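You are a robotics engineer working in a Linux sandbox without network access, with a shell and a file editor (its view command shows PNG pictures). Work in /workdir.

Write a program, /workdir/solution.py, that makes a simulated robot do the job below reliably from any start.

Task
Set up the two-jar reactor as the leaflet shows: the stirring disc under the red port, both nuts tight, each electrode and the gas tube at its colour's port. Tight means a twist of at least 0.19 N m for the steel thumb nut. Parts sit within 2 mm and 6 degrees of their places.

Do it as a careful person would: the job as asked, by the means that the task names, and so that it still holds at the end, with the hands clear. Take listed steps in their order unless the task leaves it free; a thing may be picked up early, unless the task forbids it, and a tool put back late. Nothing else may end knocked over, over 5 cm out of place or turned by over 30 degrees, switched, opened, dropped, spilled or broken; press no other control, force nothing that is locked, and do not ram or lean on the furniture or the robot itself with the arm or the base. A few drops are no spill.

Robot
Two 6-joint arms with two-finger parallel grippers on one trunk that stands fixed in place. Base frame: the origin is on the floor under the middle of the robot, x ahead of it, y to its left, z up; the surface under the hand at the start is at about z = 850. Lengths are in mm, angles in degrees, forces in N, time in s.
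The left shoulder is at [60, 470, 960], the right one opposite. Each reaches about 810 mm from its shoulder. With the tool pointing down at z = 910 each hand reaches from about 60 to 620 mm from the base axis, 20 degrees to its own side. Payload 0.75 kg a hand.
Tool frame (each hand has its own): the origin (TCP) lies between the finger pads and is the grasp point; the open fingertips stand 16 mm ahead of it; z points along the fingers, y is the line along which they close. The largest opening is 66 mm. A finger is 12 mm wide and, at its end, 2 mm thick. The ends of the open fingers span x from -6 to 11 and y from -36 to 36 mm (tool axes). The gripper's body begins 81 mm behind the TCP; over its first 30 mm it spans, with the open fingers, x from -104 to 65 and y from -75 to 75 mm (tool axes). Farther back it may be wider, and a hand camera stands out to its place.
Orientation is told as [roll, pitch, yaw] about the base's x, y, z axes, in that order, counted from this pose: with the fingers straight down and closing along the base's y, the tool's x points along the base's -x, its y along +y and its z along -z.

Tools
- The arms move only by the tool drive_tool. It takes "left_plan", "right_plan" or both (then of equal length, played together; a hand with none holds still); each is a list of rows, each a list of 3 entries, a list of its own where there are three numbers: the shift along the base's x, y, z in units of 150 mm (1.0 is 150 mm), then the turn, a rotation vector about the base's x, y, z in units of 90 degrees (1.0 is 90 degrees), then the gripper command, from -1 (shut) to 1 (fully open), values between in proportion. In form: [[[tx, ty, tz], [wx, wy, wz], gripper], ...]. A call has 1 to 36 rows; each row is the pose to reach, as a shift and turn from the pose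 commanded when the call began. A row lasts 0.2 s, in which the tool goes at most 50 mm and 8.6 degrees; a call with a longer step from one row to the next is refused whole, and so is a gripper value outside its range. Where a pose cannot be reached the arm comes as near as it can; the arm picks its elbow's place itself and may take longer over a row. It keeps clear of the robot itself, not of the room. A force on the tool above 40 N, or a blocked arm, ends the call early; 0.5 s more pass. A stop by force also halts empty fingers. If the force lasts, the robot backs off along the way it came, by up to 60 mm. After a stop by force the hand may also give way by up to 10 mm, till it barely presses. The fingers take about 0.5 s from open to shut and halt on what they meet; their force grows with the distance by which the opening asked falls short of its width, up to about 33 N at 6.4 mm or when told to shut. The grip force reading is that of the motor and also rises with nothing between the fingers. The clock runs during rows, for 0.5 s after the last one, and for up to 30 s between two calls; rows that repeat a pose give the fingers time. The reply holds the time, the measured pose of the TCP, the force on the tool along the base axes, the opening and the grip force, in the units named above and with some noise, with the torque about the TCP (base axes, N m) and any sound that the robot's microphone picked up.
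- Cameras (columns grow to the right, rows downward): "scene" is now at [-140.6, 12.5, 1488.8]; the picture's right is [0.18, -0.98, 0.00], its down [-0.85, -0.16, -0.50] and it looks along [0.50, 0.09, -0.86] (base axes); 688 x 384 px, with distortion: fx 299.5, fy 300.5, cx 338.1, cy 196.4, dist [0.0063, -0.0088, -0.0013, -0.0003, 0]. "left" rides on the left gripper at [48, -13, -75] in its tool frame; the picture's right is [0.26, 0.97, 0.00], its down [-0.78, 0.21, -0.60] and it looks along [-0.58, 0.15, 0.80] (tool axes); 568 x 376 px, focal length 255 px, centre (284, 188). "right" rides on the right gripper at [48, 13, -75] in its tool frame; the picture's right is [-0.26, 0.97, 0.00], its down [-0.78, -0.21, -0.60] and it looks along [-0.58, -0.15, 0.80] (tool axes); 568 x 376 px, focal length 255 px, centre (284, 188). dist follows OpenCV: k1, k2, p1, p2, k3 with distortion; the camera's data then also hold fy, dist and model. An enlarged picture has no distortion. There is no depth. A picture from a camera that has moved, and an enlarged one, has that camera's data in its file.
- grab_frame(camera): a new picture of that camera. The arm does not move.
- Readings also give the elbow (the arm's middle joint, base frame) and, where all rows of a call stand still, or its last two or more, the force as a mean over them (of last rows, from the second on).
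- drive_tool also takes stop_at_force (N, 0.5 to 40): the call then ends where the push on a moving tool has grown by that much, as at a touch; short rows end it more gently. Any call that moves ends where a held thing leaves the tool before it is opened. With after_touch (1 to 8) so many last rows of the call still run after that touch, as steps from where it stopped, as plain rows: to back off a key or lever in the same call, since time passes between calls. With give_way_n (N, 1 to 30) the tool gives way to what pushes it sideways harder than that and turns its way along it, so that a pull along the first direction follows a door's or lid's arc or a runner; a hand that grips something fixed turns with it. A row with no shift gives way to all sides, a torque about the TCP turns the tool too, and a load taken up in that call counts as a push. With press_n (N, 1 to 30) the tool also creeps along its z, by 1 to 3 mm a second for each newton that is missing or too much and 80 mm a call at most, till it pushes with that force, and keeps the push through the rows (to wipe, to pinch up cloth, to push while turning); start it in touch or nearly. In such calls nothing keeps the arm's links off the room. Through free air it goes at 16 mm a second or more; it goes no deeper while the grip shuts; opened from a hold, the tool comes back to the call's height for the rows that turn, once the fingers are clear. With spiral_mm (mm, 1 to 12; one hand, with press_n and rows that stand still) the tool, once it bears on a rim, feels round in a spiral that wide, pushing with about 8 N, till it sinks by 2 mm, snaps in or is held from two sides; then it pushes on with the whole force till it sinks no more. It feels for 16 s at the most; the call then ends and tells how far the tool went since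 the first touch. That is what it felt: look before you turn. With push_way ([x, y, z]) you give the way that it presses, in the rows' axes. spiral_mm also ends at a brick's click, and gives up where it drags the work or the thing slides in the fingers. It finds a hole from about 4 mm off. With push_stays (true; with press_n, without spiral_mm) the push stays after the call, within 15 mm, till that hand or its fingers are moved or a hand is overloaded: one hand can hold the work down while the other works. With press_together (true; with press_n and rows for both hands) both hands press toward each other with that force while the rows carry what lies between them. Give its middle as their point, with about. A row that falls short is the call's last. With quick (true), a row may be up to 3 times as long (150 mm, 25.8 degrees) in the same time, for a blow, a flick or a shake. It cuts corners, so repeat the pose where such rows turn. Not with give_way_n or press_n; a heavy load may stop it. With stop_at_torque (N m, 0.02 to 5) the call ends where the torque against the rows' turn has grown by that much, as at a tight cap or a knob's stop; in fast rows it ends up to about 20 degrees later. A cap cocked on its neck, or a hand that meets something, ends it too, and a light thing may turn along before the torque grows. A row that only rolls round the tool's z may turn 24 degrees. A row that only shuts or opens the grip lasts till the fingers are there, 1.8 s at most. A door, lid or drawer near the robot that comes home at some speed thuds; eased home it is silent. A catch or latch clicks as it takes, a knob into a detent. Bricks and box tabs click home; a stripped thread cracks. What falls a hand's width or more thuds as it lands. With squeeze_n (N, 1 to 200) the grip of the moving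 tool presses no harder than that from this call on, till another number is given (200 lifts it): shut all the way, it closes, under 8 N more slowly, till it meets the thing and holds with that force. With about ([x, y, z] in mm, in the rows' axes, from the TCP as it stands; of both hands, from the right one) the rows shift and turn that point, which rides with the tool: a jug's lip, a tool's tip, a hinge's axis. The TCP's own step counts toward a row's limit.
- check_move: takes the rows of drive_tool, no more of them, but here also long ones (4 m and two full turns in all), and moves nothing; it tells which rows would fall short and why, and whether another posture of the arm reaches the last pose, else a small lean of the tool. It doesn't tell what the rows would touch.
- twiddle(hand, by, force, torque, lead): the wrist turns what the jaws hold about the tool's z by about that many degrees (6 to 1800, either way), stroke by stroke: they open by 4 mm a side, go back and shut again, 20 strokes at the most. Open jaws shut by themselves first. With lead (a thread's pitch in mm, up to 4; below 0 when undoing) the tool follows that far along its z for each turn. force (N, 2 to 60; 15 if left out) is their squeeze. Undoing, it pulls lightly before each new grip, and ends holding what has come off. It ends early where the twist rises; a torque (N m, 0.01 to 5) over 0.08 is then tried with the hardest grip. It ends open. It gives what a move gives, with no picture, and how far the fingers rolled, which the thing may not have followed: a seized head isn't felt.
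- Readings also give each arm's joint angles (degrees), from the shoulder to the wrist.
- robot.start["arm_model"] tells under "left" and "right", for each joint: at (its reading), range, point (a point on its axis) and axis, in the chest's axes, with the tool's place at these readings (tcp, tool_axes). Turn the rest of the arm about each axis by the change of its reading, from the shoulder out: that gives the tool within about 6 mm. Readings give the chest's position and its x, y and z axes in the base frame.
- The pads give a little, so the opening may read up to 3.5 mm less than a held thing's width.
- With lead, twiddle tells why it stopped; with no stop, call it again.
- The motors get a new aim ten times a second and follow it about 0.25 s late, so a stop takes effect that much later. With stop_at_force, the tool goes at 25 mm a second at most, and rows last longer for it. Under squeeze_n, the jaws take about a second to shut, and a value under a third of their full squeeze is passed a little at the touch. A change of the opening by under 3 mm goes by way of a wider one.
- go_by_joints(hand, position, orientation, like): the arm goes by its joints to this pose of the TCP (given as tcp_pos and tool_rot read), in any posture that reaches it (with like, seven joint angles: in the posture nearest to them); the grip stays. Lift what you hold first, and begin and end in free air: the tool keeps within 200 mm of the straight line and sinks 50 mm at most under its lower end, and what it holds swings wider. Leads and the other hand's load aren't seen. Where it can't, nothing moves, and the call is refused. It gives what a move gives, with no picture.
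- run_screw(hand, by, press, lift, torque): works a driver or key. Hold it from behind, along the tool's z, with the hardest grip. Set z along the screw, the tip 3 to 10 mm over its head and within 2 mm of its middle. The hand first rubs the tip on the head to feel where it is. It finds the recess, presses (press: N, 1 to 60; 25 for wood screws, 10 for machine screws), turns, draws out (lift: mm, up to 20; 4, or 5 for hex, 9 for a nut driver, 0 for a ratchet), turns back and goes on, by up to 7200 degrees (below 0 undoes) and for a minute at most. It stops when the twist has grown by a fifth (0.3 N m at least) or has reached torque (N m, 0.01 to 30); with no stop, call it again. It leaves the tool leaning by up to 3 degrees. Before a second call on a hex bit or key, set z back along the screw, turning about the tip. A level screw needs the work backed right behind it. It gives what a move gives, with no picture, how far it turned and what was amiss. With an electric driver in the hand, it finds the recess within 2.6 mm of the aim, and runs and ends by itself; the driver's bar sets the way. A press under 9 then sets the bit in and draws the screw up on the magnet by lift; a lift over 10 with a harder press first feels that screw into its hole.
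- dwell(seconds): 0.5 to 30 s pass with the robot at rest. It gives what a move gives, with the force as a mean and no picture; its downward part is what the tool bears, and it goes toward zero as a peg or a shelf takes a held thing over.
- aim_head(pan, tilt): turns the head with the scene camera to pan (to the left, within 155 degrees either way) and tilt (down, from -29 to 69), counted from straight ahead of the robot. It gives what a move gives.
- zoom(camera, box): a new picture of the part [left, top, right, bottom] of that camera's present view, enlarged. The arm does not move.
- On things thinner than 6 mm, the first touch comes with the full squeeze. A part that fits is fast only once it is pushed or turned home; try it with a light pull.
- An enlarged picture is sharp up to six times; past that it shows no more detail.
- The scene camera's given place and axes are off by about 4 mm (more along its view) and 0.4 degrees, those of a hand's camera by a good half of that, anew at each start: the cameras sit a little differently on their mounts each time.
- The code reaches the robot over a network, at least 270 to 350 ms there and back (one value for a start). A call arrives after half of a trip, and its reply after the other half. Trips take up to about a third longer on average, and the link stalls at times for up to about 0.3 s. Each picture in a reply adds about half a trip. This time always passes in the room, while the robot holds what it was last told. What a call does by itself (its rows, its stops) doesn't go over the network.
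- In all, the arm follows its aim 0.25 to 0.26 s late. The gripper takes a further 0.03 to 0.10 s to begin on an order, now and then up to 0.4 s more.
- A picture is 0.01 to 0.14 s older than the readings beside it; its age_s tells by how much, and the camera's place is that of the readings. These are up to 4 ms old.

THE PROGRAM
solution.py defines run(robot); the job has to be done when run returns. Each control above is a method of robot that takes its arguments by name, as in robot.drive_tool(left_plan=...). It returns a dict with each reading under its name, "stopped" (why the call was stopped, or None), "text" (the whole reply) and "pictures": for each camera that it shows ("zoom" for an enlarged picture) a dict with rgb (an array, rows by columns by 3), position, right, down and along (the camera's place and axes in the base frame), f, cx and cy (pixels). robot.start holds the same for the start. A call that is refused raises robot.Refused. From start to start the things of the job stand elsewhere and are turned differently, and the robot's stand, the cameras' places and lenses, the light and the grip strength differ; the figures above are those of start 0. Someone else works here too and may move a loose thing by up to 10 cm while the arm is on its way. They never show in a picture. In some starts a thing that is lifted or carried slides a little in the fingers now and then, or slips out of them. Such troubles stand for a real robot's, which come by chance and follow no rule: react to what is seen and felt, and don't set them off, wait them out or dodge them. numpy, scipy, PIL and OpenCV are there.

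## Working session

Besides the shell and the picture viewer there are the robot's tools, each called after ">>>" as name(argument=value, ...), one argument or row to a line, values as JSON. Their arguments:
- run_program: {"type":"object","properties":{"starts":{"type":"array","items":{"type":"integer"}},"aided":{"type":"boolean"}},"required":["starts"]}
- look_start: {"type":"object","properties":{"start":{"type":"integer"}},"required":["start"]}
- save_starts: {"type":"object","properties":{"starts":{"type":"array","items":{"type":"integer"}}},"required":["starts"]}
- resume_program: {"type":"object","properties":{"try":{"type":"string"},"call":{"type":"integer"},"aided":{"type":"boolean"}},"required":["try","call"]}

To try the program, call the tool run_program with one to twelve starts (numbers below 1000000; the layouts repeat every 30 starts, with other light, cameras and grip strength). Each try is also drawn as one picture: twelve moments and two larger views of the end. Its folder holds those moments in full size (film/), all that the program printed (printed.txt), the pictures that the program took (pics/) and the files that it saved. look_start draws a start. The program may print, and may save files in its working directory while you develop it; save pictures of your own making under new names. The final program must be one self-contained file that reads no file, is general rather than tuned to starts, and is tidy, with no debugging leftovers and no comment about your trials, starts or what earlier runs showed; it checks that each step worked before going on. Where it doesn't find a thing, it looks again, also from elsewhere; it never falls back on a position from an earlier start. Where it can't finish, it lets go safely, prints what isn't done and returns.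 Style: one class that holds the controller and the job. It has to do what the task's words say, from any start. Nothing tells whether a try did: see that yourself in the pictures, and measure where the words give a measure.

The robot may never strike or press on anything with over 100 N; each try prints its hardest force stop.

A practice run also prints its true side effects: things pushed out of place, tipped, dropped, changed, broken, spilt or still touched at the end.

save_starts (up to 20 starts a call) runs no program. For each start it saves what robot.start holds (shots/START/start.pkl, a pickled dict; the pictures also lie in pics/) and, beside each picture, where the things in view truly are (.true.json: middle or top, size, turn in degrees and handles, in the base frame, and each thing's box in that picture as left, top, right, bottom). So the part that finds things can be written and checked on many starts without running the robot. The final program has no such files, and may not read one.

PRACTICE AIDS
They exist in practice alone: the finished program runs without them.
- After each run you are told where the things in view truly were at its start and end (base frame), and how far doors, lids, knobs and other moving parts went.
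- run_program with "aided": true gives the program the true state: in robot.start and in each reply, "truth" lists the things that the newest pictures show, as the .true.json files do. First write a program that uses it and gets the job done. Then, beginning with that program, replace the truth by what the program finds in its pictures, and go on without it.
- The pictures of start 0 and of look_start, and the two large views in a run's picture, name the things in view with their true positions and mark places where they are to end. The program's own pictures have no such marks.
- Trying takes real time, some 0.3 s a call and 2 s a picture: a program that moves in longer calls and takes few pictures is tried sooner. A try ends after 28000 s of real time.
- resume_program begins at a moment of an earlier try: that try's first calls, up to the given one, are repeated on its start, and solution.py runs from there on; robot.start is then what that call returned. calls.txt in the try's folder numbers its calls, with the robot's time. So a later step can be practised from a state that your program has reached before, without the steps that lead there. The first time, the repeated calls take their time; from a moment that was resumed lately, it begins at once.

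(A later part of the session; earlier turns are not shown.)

```bash
cd /workdir; cat src/e_handling.py
```

```text
    # ------------------------------------------------------------ planning

    def easiest(self, arm, tools, lift, costs, points, terrain):
        """The least cost of these tool poses, with the way up from them, and its index."""
        options = [(np.inf, 0)]
        for k in np.argsort(costs)[:3]:
            if costs[k] < min(options)[0]:
                room = self.climbing_room(arm, lift @ tools[k], 330, points, terrain)
                if room >= 0:
                    options.append((costs[k] + np.interp(room, [0, 1.5, 9], [90, 35, 0]), k))
        return min(options)

    def plan(self, thing, steps, terrain=None, tight=False):
        """The easiest way to take a thing and to lower it into the seat of one of the steps."""
        name, depth = thing.name, steps[0].depth
        terrain = terrain or self.terrain(without=thing)
        count = {'lid': 1, 'bridge': 2}.get(name, 24)
        turns = compass(72 if tight else count)
        seats = np.concatenate([step.seat @ compass(count) for step in steps])
        extras = np.repeat([step.cost for step in steps], count)
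        extras = extras + self.unrest * self.dice.random(len(extras))
        low = shift(z=depth + 5 if name == 'disc' and depth else 0)
        lift, hover = shift(z=rise(thing)), shift(z=depth + HOVER)
        opening = min(GRIPS[name].width + (7 if tight else 10), WIDEST)
        best = Record(cost=np.inf)
        for hold in holds(name, tight):
            picks, places = thing.pose @ turns @ hold.pose, self.stand.pose @ seats @ hold.pose
            points = np.r_[hand_points(opening)[0], carry(inv(hold.pose), skin(thing.solids, 8))]
            for arm in self.arms:
                cost = hold.cost + 4 * max(hold.tilt - steps[0].tilt, 0)
                if cost + extras.min() >= best.cost:
                    continue
                costs = (self.posture_cost(arm, picks, opening, terrain, tight)
                         + self.strain(arm, lift @ picks) / 2)
                costs[cost + extras.min() + costs >= best.cost] = np.inf
                taking, i = self.easiest(arm, picks, lift, costs, points, terrain)
                if taking == np.inf:
                    continue
                costs = (self.posture_cost(arm, low @ places, opening - 4, terrain)
                         + self.strain(arm, hover @ places) + extras)
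                giving, j = self.easiest(arm, places, hover, costs, points, terrain)
                if cost + taking + giving < best.cost:
                    best = Record(arm=arm, thing=thing, cost=cost + taking + giving, hold=hold,
                                  turn=turns[i], seat=seats[j], depth=depth, opening=opening)
        return best

    def scene_at(self, step):
        """The things as they will stand when a step comes."""
        before = self.todo[:[s is step for s in self.todo].index(True)]
        gone = {s.name for s in before} - {step.name}
        return ([self.stand, *self.placed] + [b for b in self.loose if b.name not in gone]
                + [part(s.name, self.stand.pose @ s.seat) for s in before])

    def stopovers(self, thing):
        """Lists of places where a thing may be set down on its way: upright, or still lying."""
        name, back = thing.name, inv(self.stand.pose)
        if name == 'lid':
            return [[place(name, back @ shift(LID_CLEAR_X, thing.pose[Y, 3]), 0)]]
        if name in ELECTRODES:
            return [[place(name, LID_SEAT @ shift(*PORTS['blue'], LID_TOP - 72), 72)]]
        if name in ('blue', 'bridge'):
            return []
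        rests = [np.eye(4)[None]]
        if lean(thing.pose) > 45 and LOOKS[name].lying:
            rests.append(resting_poses(name, True)[[7, 9, 11]])
        terrain, points = self.terrain(thing), skin(thing.solids, 8)
        return [[place(name, back @ pose, 0) for spot in SPARE_SPOTS for pose in shift(*spot) @ poses
                 if clearance(terrain, carry(pose, points), -1).min() > 8] for poses in rests]

    def detour(self, thing, step):
        """The easiest way to a place from which the thing is easily taken for its step."""
        now, later = self.terrain(thing), self.terrain(thing, self.scene_at(step))
        ways = [Record(cost=np.inf)]
        for spots in self.stopovers(thing):
            for spot in spots:
                there = part(thing.name, self.stand.pose @ spot.seat)
                spot.cost = self.plan(there, [step], later).cost
            spots = sorted(spots, key=lambda spot: spot.cost)[:8]
            if spots and spots[0].cost < 2 * AWKWARD:
                ways.append(self.plan(thing, spots, now))
                if ways[-1].cost < spots[0].cost + AWKWARD:
                    break
                if thing.name in ('nut', 'bushing'):
                    ways.append(self.plan(thing, spots, now, True))
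        return min(ways, key=lambda way: way.cost)

    # ------------------------------------------------------------ picking

    def examine(self, arm, thing, like):
        """Looks at a thing from close by and corrects its pose."""
        arm.opening = WIDEST
        long = thing.name in LONG_PARTS
        for distance, doubt in ((70, 3), (120, 6)):
            self.travel(arm, self.vantage(arm, top_of(thing), distance + 40 * long, like))
            self.look(arm)
            if self.recognise(arm, thing, doubt + 3 * long).good:
                return
        self.forget(thing)
        raise Trouble('the %s is not where it was' % thing.name)

    def take(self, way):
        """Grips a thing and lifts it free."""
        arm, thing, g = way.arm, way.thing, GRIPS[way.thing.name]
        self.trace('plan', thing.name, arm.name, way.hold.tilt, way.cost, thing.pose, way.seat, way.hold.sway)
        on_thing = way.turn @ way.hold.pose
        self.examine(arm, thing, thing.pose @ on_thing)
        over = overhang(thing, thing.pose @ on_thing) + 5
        arm.opening = way.opening
        self.travel(arm, shift(z=over + 8) @ thing.pose @ on_thing)
        seen = self.recognise(arm, thing, 1.5)
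        if seen.count > 25 and seen.score < .6 * LOOKS[thing.name].match:
            self.forget(thing)
            raise Trouble('the %s has gone from under the hand' % thing.name)
        goal = thing.pose @ on_thing
        self.settle(arm, shift(z=over) @ goal, 1.5, 4)
        self.glide(arm, shift(z=3) @ goal, 8)
        self.settle(arm, goal, 1.2, 1., 6)
        self.grip(arm, 0)
        self.trace('grip', gap(self.tool(arm), goal), arm.width)
        if not fits(thing.name, arm.width):
            self.grip(arm, way.opening)
            self.glide(arm, shift(z=over + 10) @ goal)
            self.forget(thing)
            raise Trouble('the fingers missed the ' + thing.name)
        held = inv(self.tool(arm)) @ thing.pose @ way.turn
        held[Y, 3] -= point(held, z=g.floor + g.depth)[Y]
        arm.held, arm.sway = part(thing.name, held), abs(way.hold.sway)
        arm.source = thing.pose @ way.turn, rise(thing) - 10 if stands_in_hole(thing) else 0
        self.loose = [b for b in self.loose if b is not thing]
        self.glide(arm, shift(z=rise(thing)) @ self.tool(arm), 8)
        if not fits(thing.name, arm.width):
            raise Trouble('the %s slipped out of the fingers' % thing.name)
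        self.checkpoint()

    def pull_out(self):
        """Draws the lid away from the rack, with the shut fingertips hooked in its ports in turn."""
        for lid in [b for b in self.loose if b.name == 'lid' and b.pose[Z, 3] < 10] * 5:
            ports = carry(lid.pose, np.array([[*at, LID_TOP] for at in PORTS.values()]))
            ports = [min(end, key=lambda port: port[X]) for end in (ports[:2], ports[2:])]
            other, port = sorted(ports, key=lambda port: port[X])
            pull = shift(max(LID_CLEAR_X - 16 - port[X], -45))
            if pull[X, 3] > -8:
                return
            yaws, tilts = np.meshgrid(np.arange(-30, 31, 10) * DEG, np.arange(25, 46, 5) * DEG)
            tools = (shift(*port) @ spin(Z, yaws.ravel()) @ spin(Y, -tilts.ravel()) @ DOWN
                     @ shift(1 - FINGER_EDGE, 0, -FINGER_TIP))
            terrain = self.terrain(without=lid)
            costs = [self.posture_cost(arm, tools, 0, terrain) + (abs(yaws) + tilts).ravel() * 5
                     + self.posture_cost(arm, pull @ tools, 0, terrain) for arm in self.arms]
            k, i = np.unravel_index(np.argmin(costs), np.shape(costs))
            arm, tool = self.arms[k], tools[i]
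            self.trace('pull', arm.name, tool, costs[k][i], pull)
            if costs[k][i] == np.inf:
                return
            before = lid.pose
            self.examine(arm, lid, tool)
            tool = shift(*point(lid.pose @ inv(before), *port) - port) @ tool
            arm.opening = 0
            self.travel(arm, shift(z=12) @ tool)
            self.settle(arm, shift(z=2) @ tool, 1, 2, 3)
            self.send(arm, [arm.read] * 5, press_n=4, push_way=self.downward(arm))
            tool = self.tool(arm)
            path = stepped(straight(arm.read, self.reading_for(arm, pull @ tool)), 4)
            self.send(arm, path, 1, press_n=4, push_way=self.downward(arm))
            drawn = gap(self.tool(arm), tool)[:3]
            self.glide(arm, shift(z=20) @ self.tool(arm), 8)
            swing = np.cross(port - other, drawn)[Z] / norm(port - other) ** 2
            lid.pose = motion([0, 0, 0, 0, 0, swing], other) @ lid.pose
            self.examine(arm, lid, tool)

    # ------------------------------------------------------------ placing

    def measure_held(self, arm):
        """Corrects the pose of the held part in the hand, where it may have slid.

        The flat disc's outline tells little of a slight tilt, so only a large one counts for it.
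        """
        tool = self.tool(arm)
        thing, = moved([arm.held], tool)
        view = self.picture(arm, extent(thing), 5)
        pivot = point(tool, PAD_MIDDLE, 0, 10)
        give = .03 if thing.name == 'disc' else 1
        tries = []
        for slide, turn in ((1.5, 3 * give), (5, 10 * give), (4, 25)):
            cov = spread((slide, .4 + arm.sway / 20, slide), (give + arm.sway / 2, turn, .7))
            tries.append(search([view], [thing], pivot, turned_spread(cov, tool), self.things()))
            found = tries[np.argmax([t.score / 1.15 ** k for k, t in enumerate(tries)])]
            if len(tries) > 1 and found.score > .5:
                break
        thing.pose = motion(found.step, pivot) @ thing.pose
        self.trace('held', view, [thing], *tries)
        if found.score < .3:
            raise Trouble('the %s is not seen in the hand' % thing.name)
        arm.held.pose = inv(tool) @ thing.pose

    def peek(self, arm, over, marks):
        """A tool pose near over, and turned like it, from which the marks show past the part."""
        offsets = np.r_[grid((-90, 91), (-90, 91), 15), grid((-90, 91), (-90, 91), 15, 25)]
        view = view_of(self.robot.start['pictures'][arm.name], over @ arm.mount)
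        spots = (marks - offsets[:, None]).reshape(-1, 3)
        covers = [body('fingers', finger_covers(arm.width), over), *moved([arm.held], over)]
        shown = in_frame(view, project(view, spots), 15) & ~hidden(covers, view.pose[:3, 3], spots)
        tools = shift(*offsets.T) @ over
        room = clearance(self.terrain(), carry(tools, extent(arm.held)), 8).min(1)
        costs = (self.posture_cost(arm, tools, arm.width, self.terrain()) + 100 * (room < 9)
                 + norm(offsets, axis=1) / 6 - 40 * shown.reshape(len(offsets), -1).mean(1))
        return tools[costs.argmin()] if np.isfinite(costs.min()) else over

    def find_seat(self, arm, seat, marks):
        """The seat as this hand sees it, and a close view of it; follows the stand if it slid."""
        hosts = [self.stand] + [b for b in self.placed if b.name in ('lid', 'bushing')]
        others = self.things(*hosts) + (moved([arm.held], self.tool(arm)) if arm.held else [])
        centre = marks.mean(0)
        wide, close = self.look(arm), self.picture(arm, marks, 22)
        for slide, turn, match in ((2.5, 1, .4), (14, 5, .5)):
            cov = spread((slide, slide, .4), (.15, .15, turn))
            found = search([wide, close], hosts, centre, cov, others)
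            self.trace('host', close, moved(hosts, motion(found.step, centre)), found)
            if found.count > 30 and found.score > match:
                break
        else:
            return seat, close
        slide = motion(found.step * [1, 1, 0, 0, 0, 1], centre)
        if norm(found.step[:2]) + 100 * abs(found.step[5]) > 1.5:
            for thing in [self.stand, *self.placed]:
                thing.pose = slide @ thing.pose
        return shift(z=found.step[Z]) @ slide @ seat, close

    def line_up(self, arm, seat, depth):
        """Brings the held part over its seat; gives the seat as this hand sees it."""
        marks = carry(shift(z=depth) @ seat, mouth_marks(arm.held.name))
        hover = shift(z=depth + HOVER)
        self.travel(arm, self.peek(arm, hover @ seat @ inv(arm.held.pose), marks), 30)
        self.measure_held(arm)
        if (abs(point(inv(self.stand.pose) @ seat)[:2]) < STAND[0].b[:2]).all():
            seat = self.find_seat(arm, seat, marks)[0]
        else:
            self.look(arm)
        self.travel(arm, hover @ seat @ inv(arm.held.pose), 20)
        return seat

    def downward(self, arm):
        """The true way down, in the axes of the readings."""
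        lower = self.reading_for(arm, shift(z=-5) @ self.tool(arm))
        return unit(lower[:3, 3] - arm.read[:3, 3]).tolist()

    def miss(self, arm, seat):
        """How far the held part is from its seat."""
        return gap(self.tool(arm) @ arm.held.pose, seat)

    def sink(self, arm, seat, drop):
        """Lowers the held part by drop and steers it toward the axis of its seat."""
        step = self.miss(arm, seat) * [-.8, -.8, 0, 0, 0, -.8] - [0, 0, drop, 0, 0, 0]
        tool = self.tool(arm)
        return self.glide(arm, motion(step, (tool @ arm.held.pose)[:3, 3]) @ tool, 4, eager=0)

    def insert(self, arm, seat, mouths):
        """Lowers the held part into its seat, slowly at the heights where it enters an opening.

        Where it bears on a rim, it is lifted, measured anew and set down a little to one side.
        """
        self.settle(arm, shift(z=mouths[0] + 9) @ seat @ inv(arm.held.pose), 1.2, 3, 3)
        heading = np.arctan2(*self.tool(arm)[1::-1, X])
        for peck in PECKS:
            aim = shift(*point(spin(Z, heading), *peck)) @ seat
            height, slack = self.miss(arm, seat)[Z], 0.
            for _ in range(40):
                mouth = max([m for m in mouths if m - 2.5 < height], default=-9)
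                drop = np.clip(min(height - mouth - 6, height + 1), 2.2, 12)
                if self.sink(arm, aim, drop):
                    raise Trouble('the %s was stopped on its way in' % arm.held.name)
                before, height = height, self.miss(arm, seat)[Z]
< truncated lines 274-275 >
...     self.trace('down', self.miss(arm, aim), slack, arm.force)
                at_rim = min(abs(height - np.array(mouths))) < 2.5
                if height < -1.5 or slack > (4 if height < 1.5 else 6 if height < 3 or at_rim else 13):
                    break
            if arm.held.name == 'jar' and 3 < height < mouths[0] + 2:
                self.send(arm, [arm.read] * 2, press_n=4, spiral_mm=3, push_way=self.downward(arm))
                height, slack = self.miss(arm, seat)[Z] - 1, 0
                self.trace('spiral', self.miss(arm, aim), self.reply['stopped'])
            self.drive(arm, [np.array([0, 0, max(slack - 1, 0), 0, 0, 0])])
            if height < 3:
                return
            self.settle(arm, shift(z=height + 8) @ aim @ inv(arm.held.pose), 3, 2.5, 3)
            self.trace('stall', height)
            self.measure_held(arm)
        raise Trouble('the %s does not go in' % arm.held.name)

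    def drop_in(self, arm, seat, depth):
        """Lowers the disc into the jar as far as the fingers fit, and lets it go level."""
        fingers = carry(inv(arm.held.pose), hand_points(GRIPS['disc'].width + 2.5)[0])
        dip = fingers[norm(fingers[:, :2], axis=1) > JAR_BORE - 1.5, Z].min() - 1
        goal = shift(z=depth - dip) @ seat @ inv(arm.held.pose)
        self.settle(arm, shift(z=dip) @ goal, 1, 3, 3)
        self.glide(arm, shift(z=4) @ goal, 6)
        self.settle(arm, goal, .6, 1.5, 6)
        self.trace('over', self.miss(arm, seat), arm.force, dip)
        self.release(arm, 2.5, dip + 12)

    def release(self, arm, play=8, clear=12):
        """Opens the fingers and lifts them off the part."""
        thing, = moved([arm.held], self.tool(arm))
        self.grip(arm, GRIPS[thing.name].width + play)
        arm.held = None
        self.glide(arm, shift(z=overhang(thing, self.tool(arm)) + clear) @ self.tool(arm), 8)

    def set_down(self, arm, seat, depth):
        """Puts the held part into a seat of that depth, or on the ground; gives it as it is left."""
        name = arm.held.name
        seat = self.line_up(arm, seat, depth)
        if name == 'disc' and depth:
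            self.drop_in(arm, seat, depth)
        elif depth:
            self.insert(arm, seat, [depth, SECOND_MOUTH.get(name, depth)])
            self.release(arm)
        else:
            self.glide(arm, shift(z=3) @ seat @ inv(arm.held.pose), 5)
            self.settle(arm, shift(z=-.8) @ seat @ inv(arm.held.pose), 2, 1.2, 3)
            self.release(arm)
        self.loose.append(part(name, seat))
        return self.loose[-1]

    def shift_to(self, way):
        self.take(way)
        return self.set_down(way.arm, self.stand.pose @ way.seat, way.depth)

    def sighting(self, arm, thing, like):
        """Looks at a part that should sit in the reactor; gives the fit if it shows about there."""
        arm.opening = WIDEST
        cov = (spread((6, 6, .6), 1) if thing.name == 'disc' else
               spread((1.3, 1.3, 2.5), (2, 2, .5)))
        on_stand = inv(self.stand.pose) @ thing.pose
        for distance, turn in ((70, 0), (120, 0), (70, 70)):
            thing.pose = self.stand.pose @ on_stand
            distance += 40 * (thing.name in (*LONG_PARTS, 'disc'))
            self.travel(arm, self.vantage(arm, top_of(thing), distance, spin(Z, turn * DEG) @ like))
            seat, view = self.find_seat(arm, thing.pose, extent(thing))
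            found = search([view], [part(thing.name, seat)], point(seat), cov, self.things(thing))
            found.pose = motion(found.step, point(seat)) @ seat
            self.trace('sits_' + thing.name, view, [part(thing.name, found.pose)], found)
            if confirms(thing.name, found):
                return found
        return None

    # ------------------------------------------------------------ the nuts

    def nut_grip(self, arm, nut):
        """The most upright tool pose that the arm reaches on a nut that is down on the lid."""
        spot = nut.pose[:2, 3]
        outward = np.arctan2(*(spot - arm.base[:2, 3])[::-1])
        for tilt in np.arange(0, 30) * DEG:
            tool = (shift(*spot, POST_TOP + LID_TOP + 8.5) @ spin(Z, outward) @ spin(Y, -tilt)
                    @ DOWN @ shift(z=3.5 - FINGER_TIP))
            if self.joints_for(arm, shift(z=12) @ tool)[2] > 30 * DEG:
                break
        return tool

    def nut_height(self, arm, nut):
        """Looks at a nut on its stud, corrects its place and tells how high it is over the lid."""
        seen = self.sighting(arm, nut, self.nut_grip(arm, nut))
        if not seen:
            raise Trouble('the nut is not seen on its stud')
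        nut.pose = shift(*seen.pose[:2, 3], nut.pose[Z, 3])
        return np.clip(seen.pose[Z, 3] - POST_TOP - LID_TOP, 0, NUT_DROP)

    def reset_aim(self, arm):
        """Commands the present pose outright, so that the commanded pose is known exactly."""
        pose = arm.read
        turn = Rotation.from_matrix(pose[:3, :3] @ DOWN[:3, :3].T).as_euler('xyz', degrees=True)
        with suppress(self.robot.Refused):
            self.note(self.robot.go_by_joints(
                hand=arm.name, position=list(pose[:3, 3] + arm.shoulder), orientation=list(turn),
                like=self.reply[arm.name + '_joint angles']))
            arm.aim = pose

    def roll(self, arm, angle, pace, **options):
        """Turns the last joint alone to an angle, by pace a row; tells why it was stopped."""
        turn = angle - inverse(arm.read)[5]
        turns = np.linspace(0, turn, min(2 + int(abs(turn) / pace), 36))
        return self.drive(arm, np.outer(turns, np.r_[0, 0, 0, arm.aim[:3, Z]]), **options)

    def close_on_nut(self, arm, tool, opening):
        self.settle(arm, tool, 1., 1.3, 5)
        self.grip(arm, opening)
        self.trace('gripped', gap(self.tool(arm), tool), arm.width, arm.force)
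        if arm.width < GRIPS['nut'].width - 3:
            raise Trouble('the fingers missed the nut on its stud')

    def leave_nut(self, arm):
        """Opens the fingers and lifts them straight up."""
        self.grip(arm, NUT_OPENING)
        self.glide(arm, shift(z=25) @ self.tool(arm), 8)

    def run_down(self, arm, nut):
        """Turns a nut down its stud with a light grip, stroke by stroke, till it resists."""
        height = self.nut_height(arm, nut)
        tool = self.nut_grip(arm, nut)
        rest = self.joints_for(arm, tool)[5]
        swing = min(1.6 * np.arcsin(6 / max(lean(tool @ DOWN), 6)), 140 * DEG)
        arm.opening = NUT_OPENING
        self.travel(arm, shift(z=height + 20) @ tool)
        self.reset_aim(arm)
        self.trace('screw', arm.name, lean(tool @ DOWN), height)
        self.checkpoint()
        for _ in range(int((height + 4) / PITCH * np.pi / swing) + 2):
            self.grip(arm, NUT_OPENING)
            self.glide(arm, shift(z=height + 7) @ tool @ spin(Z, inverse(arm.read)[5] - rest), 8)
            self.roll(arm, -swing, 23 * DEG)
            start = shift(z=height) @ tool @ spin(Z, -swing - rest)
            self.trace('back', gap(self.tool(arm), start), arm.twist)
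            self.close_on_nut(arm, start, GRIPS['nut'].width - 4.5)
            stopped = self.roll(arm, swing, (18 if height > 1.5 else 8) * DEG, stop_at_torque=.15)
            height = max(height - PITCH * (inverse(arm.read)[5] + swing) / (2 * np.pi), 0)
            nut.pose[Z, 3] = POST_TOP + LID_TOP + height
            self.trace('turned', (inverse(arm.read)[5] + swing) / DEG, height, gap(self.tool(arm), tool)[:3], arm.twist, arm.force, (stopped or '')[-90:-50])
            if stopped:
                break
        self.leave_nut(arm)

    def tighten(self, arm, nut):
        """Turns a nut by small steps with the full grip; gives the most twist that it bore."""
        height = self.nut_height(arm, nut)
        tool = shift(z=height / 2) @ self.nut_grip(arm, nut)
        arm.opening = NUT_OPENING
        self.travel(arm, shift(z=15) @ tool)
        self.close_on_nut(arm, tool, 0)
        step = np.r_[0, 0, 0, 2 * DEG * arm.read[:3, Z]]
        borne = last = 0
        for count in range(36):
            stopped = self.drive(arm, [step] * 3)
            borne, last = max(borne, min(last, arm.twist)), arm.twist
            self.trace('tight', inverse(arm.read)[5] / DEG, arm.twist, gap(self.tool(arm), tool)[:3], stopped)
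            if stopped or borne > TIGHT or (count > 16 and borne < .1):
                break
        self.drive(arm, [-step])
        self.leave_nut(arm)
        return borne

    def screw_on(self, nut):
        """Runs a nut that sits on its stud down to the lid and tightens it."""
        arm = min(self.arms, key=lambda arm: norm(arm.base[:2, 3] - nut.pose[:2, 3]))
        self.run_down(arm, nut)
        if self.tighten(arm, nut) < TIGHT:
            raise Trouble('the nut does not get tight')
        nut.pose[Z, 3] = POST_TOP + LID_TOP
        if self.nut_height(arm, nut) > 2.5:
            raise Trouble('the nut is not seen down on the lid')

    # ------------------------------------------------------------ the job

    def make_room(self):
        """Moves the small parts that the growing reactor would shut in."""
        for thing in [b for b in self.loose if b.name in ('nut', 'bushing')]:
            steps = [s for s in self.todo if s.name == thing.name]
            cost = min(self.plan(thing, [step], self.terrain(thing, self.scene_at(step))).cost
                       for step in steps)
            if cost > AWKWARD:
                way = self.detour(thing, steps[-1])
                if way.cost + 10 < cost:
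                    self.shift_to(way)

    def accept(self, arm, thing, seat):
        """Checks by a picture that a part sits in its seat, and counts it to the reactor."""
        seen = self.sighting(arm, thing, self.tool(arm))
        if thing.name == 'disc':
            if not seen:
                print('The disc was let go inside its jar, but is not seen to lie flat.')
        elif not seen:
            self.forget(thing)
            raise Trouble('the %s is not seen in its place' % thing.name)
        elif abs(seen.step[:3]).max() > 2.5 or norm(seen.step[3:5]) > 5 * DEG:
            thing.pose = seen.pose
            raise Trouble('the %s does not sit right' % thing.name)
        self.loose = [b for b in self.loose if b is not thing]
        self.placed.append(part(thing.name, self.stand.pose @ seat))

    def put_in(self, step):
        """Fetches a part, by way of a better place if it lies awkwardly, and seats it."""
        seat = self.stand.pose @ step.seat
        if self.missing(step.name) and step.name != 'disc' and norm(seat[:2, 3] - self.lost_at) < 40:
            arm = min(self.arms, key=lambda arm: norm(arm.base[:2, 3] - seat[:2, 3]))
            with suppress(Trouble):
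                self.loose.append(part(step.name, seat))
                wish = self.wish
                return self.accept(arm, self.loose[-1], step.seat)
            self.wish = wish
        self.look_for([step.name])
        if self.missing(step.name):
            raise Trouble('a %s is not found' % step.name)
        self.pull_out()
        things = [b for b in self.loose if b.name == step.name]
        things = [b for b in things if norm(b.pose[:3, 3] - seat[:3, 3]) < 20] or things
        way = min((self.plan(thing, [step]) for thing in things), key=lambda way: way.cost)
        if step.name == 'disc' and lean(way.thing.pose) > 5:
            way.cost += 2 * AWKWARD
        if way.cost > AWKWARD:
            other = min((self.detour(thing, step) for thing in things), key=lambda way: way.cost)
            if other.cost + 10 < way.cost:
                way = self.plan(self.shift_to(other), [step])
        if way.cost == np.inf:
            raise Trouble('there is no way to take the ' + step.name)
        self.accept(way.arm, self.shift_to(way), way.seat)

    def let_go(self):
        """Empties the hands: what they hold goes back to where it was taken from."""
        for arm in self.arms:
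            if arm.held:
                self.grip(arm, 0)
                if fits(arm.held.name, arm.width):
                    with suppress(Trouble, self.robot.Refused):
                        self.set_down(arm, *arm.source)
            if arm.held:
                if fits(arm.held.name, arm.width):
                    with suppress(Trouble, self.robot.Refused):
                        self.lay_down(arm)
                self.forget(*moved([arm.held], self.tool(arm)))
                self.release(arm)

    def lay_down(self, arm):
        """Lowers the held part to the freest of the spare spots, however it lies in the hand."""
        thing, = moved([arm.held], self.tool(arm))
        foot = np.r_[middle(thing)[:2], extent(thing)[:, Z].min()]
        tools = shift(*(np.c_[SPARE_SPOTS, np.ones(len(SPARE_SPOTS))] - foot).T) @ self.tool(arm)
        room = clearance(self.terrain(), carry(tools, extent(arm.held))).min(1)
        costs = self.posture_cost(arm, tools, arm.width, self.terrain()) - 5 * room
        self.travel(arm, tools[costs.argmin()], 20)

    def persist(self, action, *arguments):
        """Does something, and after a mishap again, each time a little differently."""
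        for attempt in range(ATTEMPTS):
            self.unrest = 5 * attempt
            try:
                return action(*arguments)
            except (Trouble, self.robot.Refused) as trouble:
                print('Mishap: %s.' % trouble)
                self.trace('trouble', trouble)
                self.let_go()
        raise Trouble('%d attempts have failed' % ATTEMPTS)

    def survey(self):
        """Finds the board, calibrates the arms and finds the parts."""
        self.find_stand()
        for arm in self.arms:
            self.persist(self.calibrate, arm)
        self.persist(self.look_for, LOOKS, False)
        self.unknown = []

    def work(self):
        """Does the steps of the leaflet in their order."""
        doing = 'finding the parts'
        try:
            self.survey()
            with suppress(Trouble):
                self.persist(self.pull_out)
                self.persist(self.make_room)
            while self.todo:
                doing = 'placing the ' + self.todo[0].name
                self.persist(self.put_in, self.todo[0])
                self.step_done()
                if self.todo.pop(0).name == 'nut':
                    doing = 'tightening the nut'
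                    self.persist(self.screw_on, self.placed[-1])
            print('The reactor is set up.')
        except (Trouble, self.robot.Refused) as trouble:
            print('Stopped while %s: %s.' % (doing, trouble))
            print('Not done:', ', '.join(step.name for step in self.todo))
        for arm in self.arms:
            with suppress(Trouble, self.robot.Refused):
                self.park(arm)

    def trace(self, *items):
        pass

    def checkpoint(self):
        pass

    def step_done(self):
        pass


def run(robot):
    Reactor(robot).work()
```

```bash
cd /workdir; cat src/a_geometry.py; cat dev/wrap.py
```

```text
"""Sets up the two-jar reactor.

Lengths are in mm, poses are 4 x 4 matrices. The work frame has its origin on the mat under the
middle of the stand, x away from the robot, y to the left and z up. The joint readings are off by
some degrees, so each arm is calibrated against the set-up board in every picture that it takes.
"""
from contextlib import suppress
from functools import cache
from types import SimpleNamespace as Record

import cv2
import numpy as np
from numpy.linalg import inv, norm
from scipy.spatial.transform import Rotation

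cv2.setNumThreads(1)

DEG = np.pi / 180
X, Y, Z = 0, 1, 2
UP = np.array([0., 0., 1.])


# ---------------------------------------------------------------- poses

def shift(x=0., y=0., z=0.):
    """A shift; an array of x gives an array of poses."""
    T = np.zeros(np.shape(x) + (4, 4)) + np.eye(4)
    T[..., X, 3], T[..., Y, 3], T[..., Z, 3] = x, y, z
    return T


def spin(axis, angle):
    """A turn about a coordinate axis; an array of angles gives an array of poses."""
    i, j = (axis + 1) % 3, (axis + 2) % 3
    T = np.tile(np.eye(4), np.shape(angle) + (1, 1))
    T[..., i, i] = T[..., j, j] = np.cos(angle)
    T[..., j, i] = np.sin(angle)
    T[..., i, j] = -np.sin(angle)
    return T


@cache
def compass(count):
    """That many turns about z, evenly spread."""
    return spin(Z, np.arange(count) * 2 * np.pi / count)


def framed(axes, place):
    T = shift(*place)
    T[:3, :3] = Rotation.from_matrix(axes).as_matrix()
    return T


def gap(goal, pose):
    """The shift and the rotation vector that take pose to goal."""
    turn = Rotation.from_matrix(goal[:3, :3] @ pose[:3, :3].T).as_rotvec()
    return np.r_[goal[:3, 3] - pose[:3, 3], turn]


def nudged(pose, step):
    """The pose after a shift and a turn about its own origin, both in the outer axes."""
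    T = shift(*(pose[:3, 3] + step[:3]))
    T[:3, :3] = cv2.Rodrigues(np.array(step[3:], float))[0] @ pose[:3, :3]
    return T


def carry(pose, points):
    return points @ pose[..., :3, :3].swapaxes(-1, -2) + pose[..., None, :3, 3]


def point(pose, x=0., y=0., z=0.):
    return pose[..., :3, :] @ [x, y, z, 1.]


def unit(v):
    return v / (norm(v, axis=-1, keepdims=True) + 1e-12)


def lean(pose):
    """Degrees between the pose's z and the vertical."""
    return np.arccos(np.clip(pose[..., 2, 2], -1, 1)) / DEG


def spread(shifts, degrees):
    """Covariance of a pose from its standard deviations."""
    return np.diag(np.r_[np.broadcast_to(shifts, 3), np.broadcast_to(degrees, 3) * DEG] ** 2)


def turned_spread(cov, pose):
    """A covariance told in the axes of pose, in the outer axes."""
    R = np.kron(np.eye(2), pose[:3, :3])
    return R @ cov @ R.T


# ---------------------------------------------------------------- solids

def tube(radius, low, high, bore=0., x=0., y=0.):
    return Record(kind='tube', a=np.array([x, y, low], float), b=np.array([x, y, high], float),
                  radius=radius, bore=bore, skins={})


def rod(a, b, radius):
    """A cylinder whose ends show no edge."""
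    return Record(kind='rod', a=np.array(a, float), b=np.array(b, float), radius=radius, bore=0.,
                  skins={})


def ring(radius, z, x=0., y=0.):
    """A circle on a level face: a hole's rim or a colour mark."""
    return Record(kind='ring', a=np.array([x, y, z], float), radius=radius)


def block(low, high, corner=0.):
    return Record(kind='block', a=np.array(low, float), b=np.array(high, float), corner=corner,
                  normals=np.r_[np.eye(3), -np.eye(3)], bounds=np.r_[high, np.negative(low)],
                  skins={})


def wedge(faces):
    """A convex solid given by rows (normal, bound); it only hides what lies behind it."""
    faces = np.array(faces, float)
    return Record(kind='wedge', normals=faces[:, :3], bounds=faces[:, 3])


def wire(a, b):
    return Record(kind='wire', a=np.array(a, float), b=np.array(b, float))


def body(name, solids, pose=None):
    return Record(name=name, solids=solids, pose=np.eye(4) if pose is None else pose)


def outline(solids, eye):
    """Points and tangents of the edges and silhouettes of solids, as seen from eye."""
    points, tangents = [], []

    def circle(centre, radius):
        turns = compass(int(11 * radius ** .5))
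        points.append(centre + radius * turns[:, :3, X])
        tangents.append(turns[:, :3, Y])

    def line(a, b, trim=0.):
        length = norm(b - a)
        if length > 2 * trim + 1:
            count = int(3 * length ** .5)
            along = trim + (length - 2 * trim) * (np.arange(count)[:, None] + .5) / count
            points.append(a + along * (b - a) / length)
            tangents.append(np.tile((b - a) / length, (count, 1)))

    for s in solids:
        if s.kind == 'ring':
            circle(s.a, s.radius)
        elif s.kind == 'wire':
            line(s.a, s.b)
        elif s.kind == 'block':
            for k in range(3):
                for first in (s.a, s.b):
                    for second in (s.a, s.b):
                        ends = np.array([s.a, s.b])
                        ends[:, k - 1], ends[:, k - 2] = first[k - 1], second[k - 2]
                        line(*ends, s.corner)
        elif s.kind in ('tube', 'rod'):
            if s.kind == 'tube':
                for radius in filter(None, (s.radius, s.bore)):
                    circle(s.a, radius)
                    circle(s.b, radius)
            axis = unit(s.b - s.a)
            side = eye - s.a - (eye - s.a) @ axis * axis
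            c = s.radius / (norm(side) + 1e-9)
            if c < 1:
                across = np.cross(axis, unit(side)) * (1 - c * c) ** .5
                for offset in (c * unit(side) + across, c * unit(side) - across):
                    line(s.a + s.radius * offset, s.b + s.radius * offset)
    return np.vstack(points), np.vstack(tangents)


def hidden(bodies, eye, points):
    """Which points some body hides from eye."""
    covered = np.zeros(len(points), bool)
    for b in bodies:
        back = inv(b.pose)
        start = point(back, *eye)
        rays = carry(back, points) - start
        length = norm(rays, axis=1)
        rays /= length[:, None]
        for s in b.solids:
            if s.kind in ('block', 'wedge'):
                slope = rays @ s.normals.T + 1e-9
                cross = (s.bounds - s.normals @ start) / slope
                enter = np.where(slope < 0, cross, 0).max(1)
                leave = np.where(slope > 0, cross, length[:, None]).min(1)
                covered |= np.minimum(leave, length) - np.maximum(enter, 0) > .4
            elif s.kind in ('tube', 'rod'):
                axis = unit(s.b - s.a)
                height, slope = (start - s.a) @ axis, rays @ axis + 1e-9
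                ends = np.sort([-height / slope, (norm(s.b - s.a) - height) / slope], axis=0)
                enter, leave = np.maximum(ends[0], 0), np.minimum(ends[1], length)
                side, flat = start - s.a - height * axis, rays - slope[:, None] * axis
                A, B = (flat * flat).sum(1) + 1e-12, flat @ side
                radii = np.array([[s.radius - .05], [s.bore + .05]])
                root = np.sqrt(np.maximum(B * B - A * (side @ side - radii ** 2), 0))
                inside = np.minimum((root - B) / A, leave) - np.maximum((-root - B) / A, enter)
                covered |= inside[0] - np.maximum(inside[1], 0) > .4
    return covered


def skin(solids, step):
    """Points on the surfaces of solids, about step apart."""
    def spaced(low, high):
        return np.linspace(low, high, int(np.ceil(abs(high - low) / step)) + 1)

    def surface(s):
        if s.kind == 'block':
            lines = list(map(spaced, s.a, s.b))
            faces = [lines[:k] + [[s.a[k], s.b[k]]] + lines[k + 1:] for k in range(3)]
            return [np.stack(np.meshgrid(*face), -1).reshape(-1, 3) for face in faces]
        axis = unit(s.b - s.a)
        u = unit(np.cross(axis, [1, .001, 0]))
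        t = np.linspace(0, 2 * np.pi, 4 * max(2, int(1.8 * s.radius / step)), endpoint=False)
        radial = np.cos(t)[:, None] * u + np.sin(t)[:, None] * np.cross(axis, u)
        return ([s.a + h * axis + s.radius * radial for h in spaced(0, norm(s.b - s.a))]
                + [end + r * radial for end in (s.a, s.b) for r in spaced(s.bore, s.radius)])

    solids = [s for s in solids if s.kind in ('block', 'tube', 'rod')]
    for s in solids:
        if step not in s.skins:
            s.skins[step] = np.vstack(surface(s))
    return np.vstack([s.skins[step] for s in solids])


# ---------------------------------------------------------------- the arm and its hand

SIDES = {'left': 1, 'right': -1}
AXES = (Z, Y, Y, Z, Y, Z)
LINKS = np.array([[0, 0, 0], [59.55, 0, 300], [0, 0, 300], [0, 0, 0], [0, 0, 0], [0, 0, 199.7]])
JOINT_RANGE = np.array([[-120, -95, 23, -160, 14, -165], [120, 64, 170, 160, 120, 165]]) * DEG
FRICTION_LAG = np.array([.17, .6, .33, .12, .12, .12]) * DEG
EASY_REACH = 580.
LONGEST_ROW = np.array([48, 8.2 * DEG])
DOWN = spin(Y, np.pi)
WIDEST = 66.
FINGER_TIP = 16.
PAD_MIDDLE = 3.7
FINGER_EDGE = 8.6

# An arm's errors: 6 joint offsets, 7 link shifts, the base's and the tool's turn, and a small
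# remainder of the pose that holds only near the present posture.
OFFSETS, SHIFTS, BASE_TURN, TOOL_TURN, REMAINDER = (
    slice(0, 6), slice(6, 27), slice(27, 30), slice(30, 33), slice(33, 39))
ERROR_SIZES = np.r_[[3 * DEG] * 6, [10] * 3, [2.5] * 15, [3] * 3, [.4 * DEG] * 3, [.3 * DEG] * 3,
                    [.4] * 3, [.12 * DEG] * 3]


def forward(joints, errors=np.zeros(39)):
    """The tool's pose from the shoulder, and how it changes with each of the errors."""
    shifts = errors[SHIFTS].reshape(7, 3)
    frames = [nudged(np.eye(4), np.r_[shifts[0], errors[BASE_TURN]])]
    pivots = []
    for axis, angle, link in zip(AXES, joints + errors[OFFSETS], LINKS + shifts[1:]):
        pivots.append((frames[-1][:3, axis], frames[-1][:3, 3]))
        frames.append(frames[-1] @ spin(axis, angle) @ shift(*link))
    tool = frames[-1] @ nudged(np.eye(4), np.r_[0, 0, 0, errors[TOOL_TURN]])
    pivots += [(axis, shifts[0]) for axis in np.eye(3)]
    axes, centres = np.array(pivots).swapaxes(0, 1)
    swings = np.c_[np.cross(axes, tool[:3, 3] - centres), axes].T
    slopes = np.zeros((6, 39))
    slopes[:, OFFSETS], slopes[:, BASE_TURN] = swings[:, :6], swings[:, 6:]
    slopes[:3, SHIFTS] = np.hstack([frame[:3, :3] for frame in frames])
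    slopes[3:, TOOL_TURN] = tool[:3, :3]
    slopes[:, REMAINDER] = np.eye(6)
    return nudged(tool, errors[REMAINDER]), slopes


def inverse(tool):
    """Joint angles, elbow up, for tool poses told from the shoulder."""
    upper, fore = norm(LINKS[1]), norm(LINKS[2])
    bend = np.arctan2(LINKS[1, X], LINKS[1, Z])
    wrist = point(tool, z=-LINKS[5, Z])
    span = norm(wrist, axis=-1)
    waist = np.arctan2(wrist[..., Y], wrist[..., X])
    slant = np.arccos(wrist[..., Z] / span)
    spare = (upper ** 2 - fore ** 2) / span
    shoulder = slant - np.arccos(np.clip((span + spare) / (2 * upper), -1, 1)) - bend
    forearm = slant + np.arccos(np.clip((span - spare) / (2 * fore), -1, 1))
    M = spin(Y, -forearm) @ spin(Z, -waist) @ tool
    return np.stack([waist, shoulder, forearm - shoulder, np.arctan2(M[..., 1, 2], M[..., 0, 2]),
                     lean(M) * DEG, np.arctan2(M[..., 2, 1], -M[..., 2, 0])], -1)


def camera_mount(side):
    axes = np.array([[.256, .9667, 0], [-.7756, .2054, -.5968], [-.577, .1527, .8024]])
    if side < 0:
        axes *= [[-1, 1, -1], [1, -1, 1], [1, -1, 1]]
    return framed(axes.T, (47.6, -12.66 * side, -74.8))


def finger_edges(opening):
    """The sharp edges of the fingertips, in the tool frame."""
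    edges = []
    for s in (-1, 1):
        front = np.array([8.56, s * (opening / 2 - .11), 16.])
        back = np.array([-1.17, s * (opening / 2 - .11), 16.1])
        outer = front + [0, s * 2.19, 0]
        inner_way, outer_way = np.array([-.361, s * .1, -1]), np.array([.202, s * .428, -1])
        edges += [wire(front - [1.5, 0, 0], back + [1.5, 0, 0]),
                  wire(back + 2 * inner_way, back + 55 * inner_way),
                  wire(outer + 2 * outer_way, outer + 28 * outer_way)]
    return edges


def finger_covers(opening):
    """Convex covers of the fingers, a little too large."""
    return [wedge([[0, 0, 1, 16.6], [0, 0, -1, 85], [-1, 0, .37, 7.8], [1, 0, .29, 13.9],
                   [0, -s, -.08, -opening / 2 - .7], [0, s, .47, opening / 2 + 10.4]])
            for s in (-1, 1)]


HAND_BODY = skin([block((-18, -75, -105), (18, 75, -81)), block((-33, -38, -140), (25, 38, -81)),
                  block((45, -23, -92), (65, 23, -70)), block((-104, -21, -135), (-50, 21, -86)),
                  rod((0, 0, -140), (0, 0, -235), 36)], 12)


def hand_points(opening):
    """Points on the hand in the tool frame, and the room that each of them likes to have."""
    points = []
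    for back in (0, 3, 6, 9, 12, 15, 18, 21, 25, 32, 40, 50, 62, 75, 88):
        low, high = -1.2 - .37 * min(back, 60), 8.6 + .22 * back + .15 * max(back - 32, 0)
        thick = min(2.2 + .45 * back, 26)
        points += [(x, s * (opening / 2 + y), FINGER_TIP - back) for s in (-1, 1)
                   for x in np.linspace(low, min(high, 28), 5) for y in (.1 * back, thick)]
    points = np.r_[points, HAND_BODY]
    return points, np.interp(points[:, Z], [-80, FINGER_TIP], [13, 4])


def straight(start, goal):
    """The straight way between two poses, as a function from 0 to 1."""
    step = gap(goal, start)
    return lambda t: nudged(start, t * step)


def stepped(way, pace, least=1):
    """Poses along a way, one for each row, that start and stop gently."""
    marks = [way(t) for t in np.linspace(0, 1, 9)]
    steps = np.array([gap(b, a) for a, b in zip(marks, marks[1:])])
    rows = 8 * max(norm(steps[:, :3], axis=1).max() / pace,
                   norm(steps[:, 3:], axis=1).max() / (6 * DEG))
    if rows < .02 and not least:
        return []
    speeds = np.r_[.4, np.ones(int(rows)), .4] if rows > 1 else np.ones(1)
    speeds = np.r_[.4, speeds[1:-1], 1, .4] if speeds.sum() < rows else speeds
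    return [way(t) for t in np.cumsum(speeds) / speeds.sum()]
import sys,pickle,time,os
sys.path.insert(0,'/workdir/dev')
from job import *
import job,lay
np.set_printoptions(precision=1,suppress=True,linewidth=250,floatmode='fixed')
NAMES={'cell jar':'jar','stirring disc':'disc','sealing collar':'collar','cell lid':'lid','steel thumb nut':'nut','bushing':'bushing','working electrode':'red','reference electrode':'green','counter electrode':'yellow','gas tube':'blue','salt bridge':'bridge'}
class Proxy:
    def __init__(s,robot): s.r=robot;s.start=robot.start;s.Refused=robot.Refused;s.n=0;s.truth={};s.f=open('calls.log','w');s.t=0;s.pics=0;s.keep(robot.start)
    def keep(s,r):
        s.now=r.get('truth') or []
        if isinstance(s.now,dict): s.now=s.now.get('things',[])
        for t in s.now: s.truth[(t['name'],tuple(np.round(np.array(t['centre'])/1)))]=t
    def __getattr__(s,k):
        def call(**kw):
            s.n+=1;r=getattr(s.r,k)(**kw);s.keep(r);s.t=r.get('time_s',s.t);s.pics+=bool(r.get('pictures'))
            print(s.n,s.t,k,{a:(len(b) if 'plan' in a else b) for a,b in kw.items()},r['stopped'],'|',' / '.join(l for l in r['text'].split('\n') if not l.startswith(('left_','right_','chest','head','time_s')))[:600],file=s.f,flush=True)
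            return r
        return call
def fmt(x):
    if isinstance(x,np.ndarray):
        if x.shape==(6,): x=x*[1,1,1,57.3,57.3,57.3]
        if x.shape==(4,4): x=np.r_[x[:3,3],Rotation.from_matrix(x[:3,:3]).as_euler('xyz',degrees=True)]
        return '['+' '.join('%.1f'%v for v in x.ravel())+']'
    if isinstance(x,Record) and hasattr(x,'score'): return 'sc %.2f n %d %s'%(x.score,x.count,fmt(x.step))
    if isinstance(x,float): return '%.2f'%x
    return str(x)
def overlay(view,bodies,others=()):
    img=view.rgb.copy()
    for u in project(view,contour(view,bodies,others)[0]): cv2.circle(img,(int(u[0]*16),int(u[1]*16)),12,(255,0,255),-1,cv2.LINE_AA,4)
    return img
class Enough(Exception): pass
class Dev(Reactor):
    def __init__(s,robot,state=None):
        s.log=open('log.txt','w');os.makedirs('ov',exist_ok=True);s.views=[]
        if state is None: super().__init__(Proxy(robot))
        else:
            s.robot=Proxy(robot);d=pickle.load(open(state,'rb'));s.robot.n=d.pop('n');s.robot.start=d.pop('start');s.__dict__.update(d);s.ground=piled(bare_table(),[s.board,s.shades[1],*[body('base',[tube(105,-110,-50),tube(70,-50,60)],arm.base) for arm in s.arms]])
    def go(s,most=5):
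        s.most=most
        try: s.work()
        except Enough: print('cut off at',s.todo[0].name if s.todo else 'end')
        print('%ds %d pics cpu %d'%(s.robot.t,s.robot.pics,time.process_time()))
    def let_go(s):
        s.most-=1
        if s.most<0 or s.robot.t>2600: raise Enough()
        super().let_go()
    def checkpoint(s):
        d={k:v for k,v in s.__dict__.items() if k not in('robot','log','views','ground')};d['mapped']=(None,None);d['n']=s.robot.n;d['start']=s.robot.start
        pickle.dump(d,open('ck%d.pkl'%s.robot.n,'wb'));s.trace('checkpoint')
    def trace(s,tag,*items):
        items=list(items)
        if items and hasattr(items[0],'rgb'):
            v,b=items[:2];items=items[2:];cv2.imwrite('ov/%03d_%s.jpg'%(s.robot.n,tag),overlay(v,b)[...,::-1],[1,90])
            s.views.append(dict(n=s.robot.n,tag=tag,pose=v.pose,focal=v.focal,centre=v.centre,covers=v.covers,bodies=[(x.name,x.pose) for x in b]));pickle.dump(s.views,open('views.pkl','wb'))
        print(s.robot.n,'%.0fs'%s.robot.t,tag,*map(fmt,items),file=s.log,flush=True)
        if tag=='trouble': s.truth_now(*NAMES.values(),'jar stand')
    def look(s,arm):
        v=super().look(arm);s.trace('look',v,s.landmarks(),arm.name[0],v.found);return v
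    def true_parts(s,origin):
        out=[]
        for t in s.robot.truth.values():
            if t['name'] in NAMES:
                n=NAMES[t['name']];c=np.array(t['centre'])-origin;h=skin(SHAPES[n],8)[:,2].max()
                T=shift(c[0],c[1],t['foot_top_z'][0]-856 if not t['tilt'] else c[2]-h/2)@spin(Z,(t['yaw']+90)*DEG if n in LONG_PARTS else 0)
                if not any(b.name==n and norm(b.pose[:2,3]-T[:2,3])<6 for b in out): out.append(part(n,T))
        return out
    def step_done(s):
        if not hasattr(s,'org'): return
        s.truth_now(s.todo[0].name,'jar stand');s.checkpoint()
    def survey(s):
        super().survey()
        if not s.robot.truth: return
        s.org=np.r_[lay.stand(list(s.robot.truth.values())),856];T=s.true_parts(s.org);out=[];s.truths=list(s.robot.truth.values())
        for b in s.loose:
            t=min([x for x in T if x.name==b.name] or [b],key=lambda x:norm(middle(x)-middle(b)));e=norm(middle(t)[:2]-middle(b)[:2])
            if e>2.5 or t is b or 2<lean(b.pose): out.append('%s(%d,%d):%.0fmm,%.0fdeg'%(b.name,*b.pose[:2,3],e,lean(b.pose)))
        print('survey %ds %d pics cpu %d'%(s.robot.t,s.robot.pics,time.process_time()),'missing',[n for n in LOOKS if s.missing(n)],*out)
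        s.checkpoint()
    def truth_now(s,*names):
        if not hasattr(s,'org'): return
        s.trace('truth',[(NAMES.get(t['name'],t['name']),fmt(np.array(t['centre'])-s.org),t['tilt']) for t in s.robot.now if NAMES.get(t['name'],t['name']) in names])
```

```bash
cd /workdir; cat dev/x_lag.py; cat dev/t_lag.py; ls runs/032_*; sed -n 270,278p src/e_handling.py
```

```text
from wrap import *
class XL(Dev):
    def drive(s,arm,steps,**o):
        a=inverse(arm.read);c=inverse(nudged(arm.read,steps[-1]))-a;r=super().drive(arm,steps,**o)
        s.rec.append((s.tag,arm.name,a,c,inverse(arm.read)-a,len(steps),arm.lag.copy()));return r
    def trial(s):
        s.rec=[];s.tag='x';s.find_stand();dice=np.random.default_rng(int(os.getcwd().split('start')[1]))
        for arm in s.arms:
            for k,(x,y,tilt) in enumerate(((0,98,0),(-50,250,0),(20,40,25))):
                s.tag='x';spot=np.array([x,y*arm.side]);out=np.arctan2(*(spot-arm.base[:2,3])[::-1])
                for t in range(tilt,60,5):
                    tool=shift(*spot,185)@spin(Z,out)@spin(Y,-t*DEG)@DOWN
                    if s.joints_for(arm,tool)[2]>36*DEG: break
                s.travel(arm,tool);s.tag='%d'%k
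                for n in range(26):
                    if n%9==8: s.roll(arm,140*DEG*(1 if n<10 else -1),23*DEG);tool=shift(*tool[:3,3])@framed(s.tool(arm)[:3,:3],(0,0,0));continue
                    if n%3==0: goal=shift(*dice.normal(size=3)*[2,2,5])@tool
                    s.glide(arm,goal,12,eager=10 if n%3==0 else .7)
        pickle.dump(s.rec,open('lag.pkl','wb'))
from wrap import *
for st,arm,tag in ((10,'right','0'),(13,'right','0'),(8,'left','1')):
    R=[r for r in pickle.load(open('/workdir/runs/032_start%d/lag.pkl'%st,'rb')) if r[1]==arm and r[0]==tag]
    print(st,arm,np.round(R[0][2]/DEG))
    for j in (0,1,2,4):
        print(' j%d cmd'%j,' '.join('%5.2f'%(r[3][j]/DEG) for r in R))
        print('    got',' '.join('%5.2f'%(r[4][j]/DEG) for r in R))
        print('    off',' '.join('%5.2f'%v for v in np.cumsum([(r[3][j]-r[4][j])/DEG for r in R])))
runs/032_start10:
calls.log
calls.txt
film
film.png
lag.pkl
log.txt
ov
pics
printed.txt
solution.py

runs/032_start13:
calls.log
calls.txt
film
film.png
lag.pkl
log.txt
ov
pics
printed.txt
solution.py

runs/032_start2:
calls.log
calls.txt
film
film.png
lag.pkl
log.txt
ov
pics
printed.txt
solution.py

runs/032_start8:
calls.log
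calls.txt
film
film.png
lag.pkl
log.txt
ov
pics
printed.txt
solution.py
                drop = np.clip(min(height - mouth - 6, height + 1), 2.2, 12)
                if self.sink(arm, aim, drop):
                    raise Trouble('the %s was stopped on its way in' % arm.held.name)
                before, height = height, self.miss(arm, seat)[Z]
                slack = slack + drop - (before - height) if before - height < .5 * drop else 0
                self.trace('down', self.miss(arm, aim), slack, arm.force)
                at_rim = min(abs(height - np.array(mouths))) < 2.5
                if height < -1.5 or slack > (4 if height < 1.5 else 6 if height < 3 or at_rim else 13):
                    break
```

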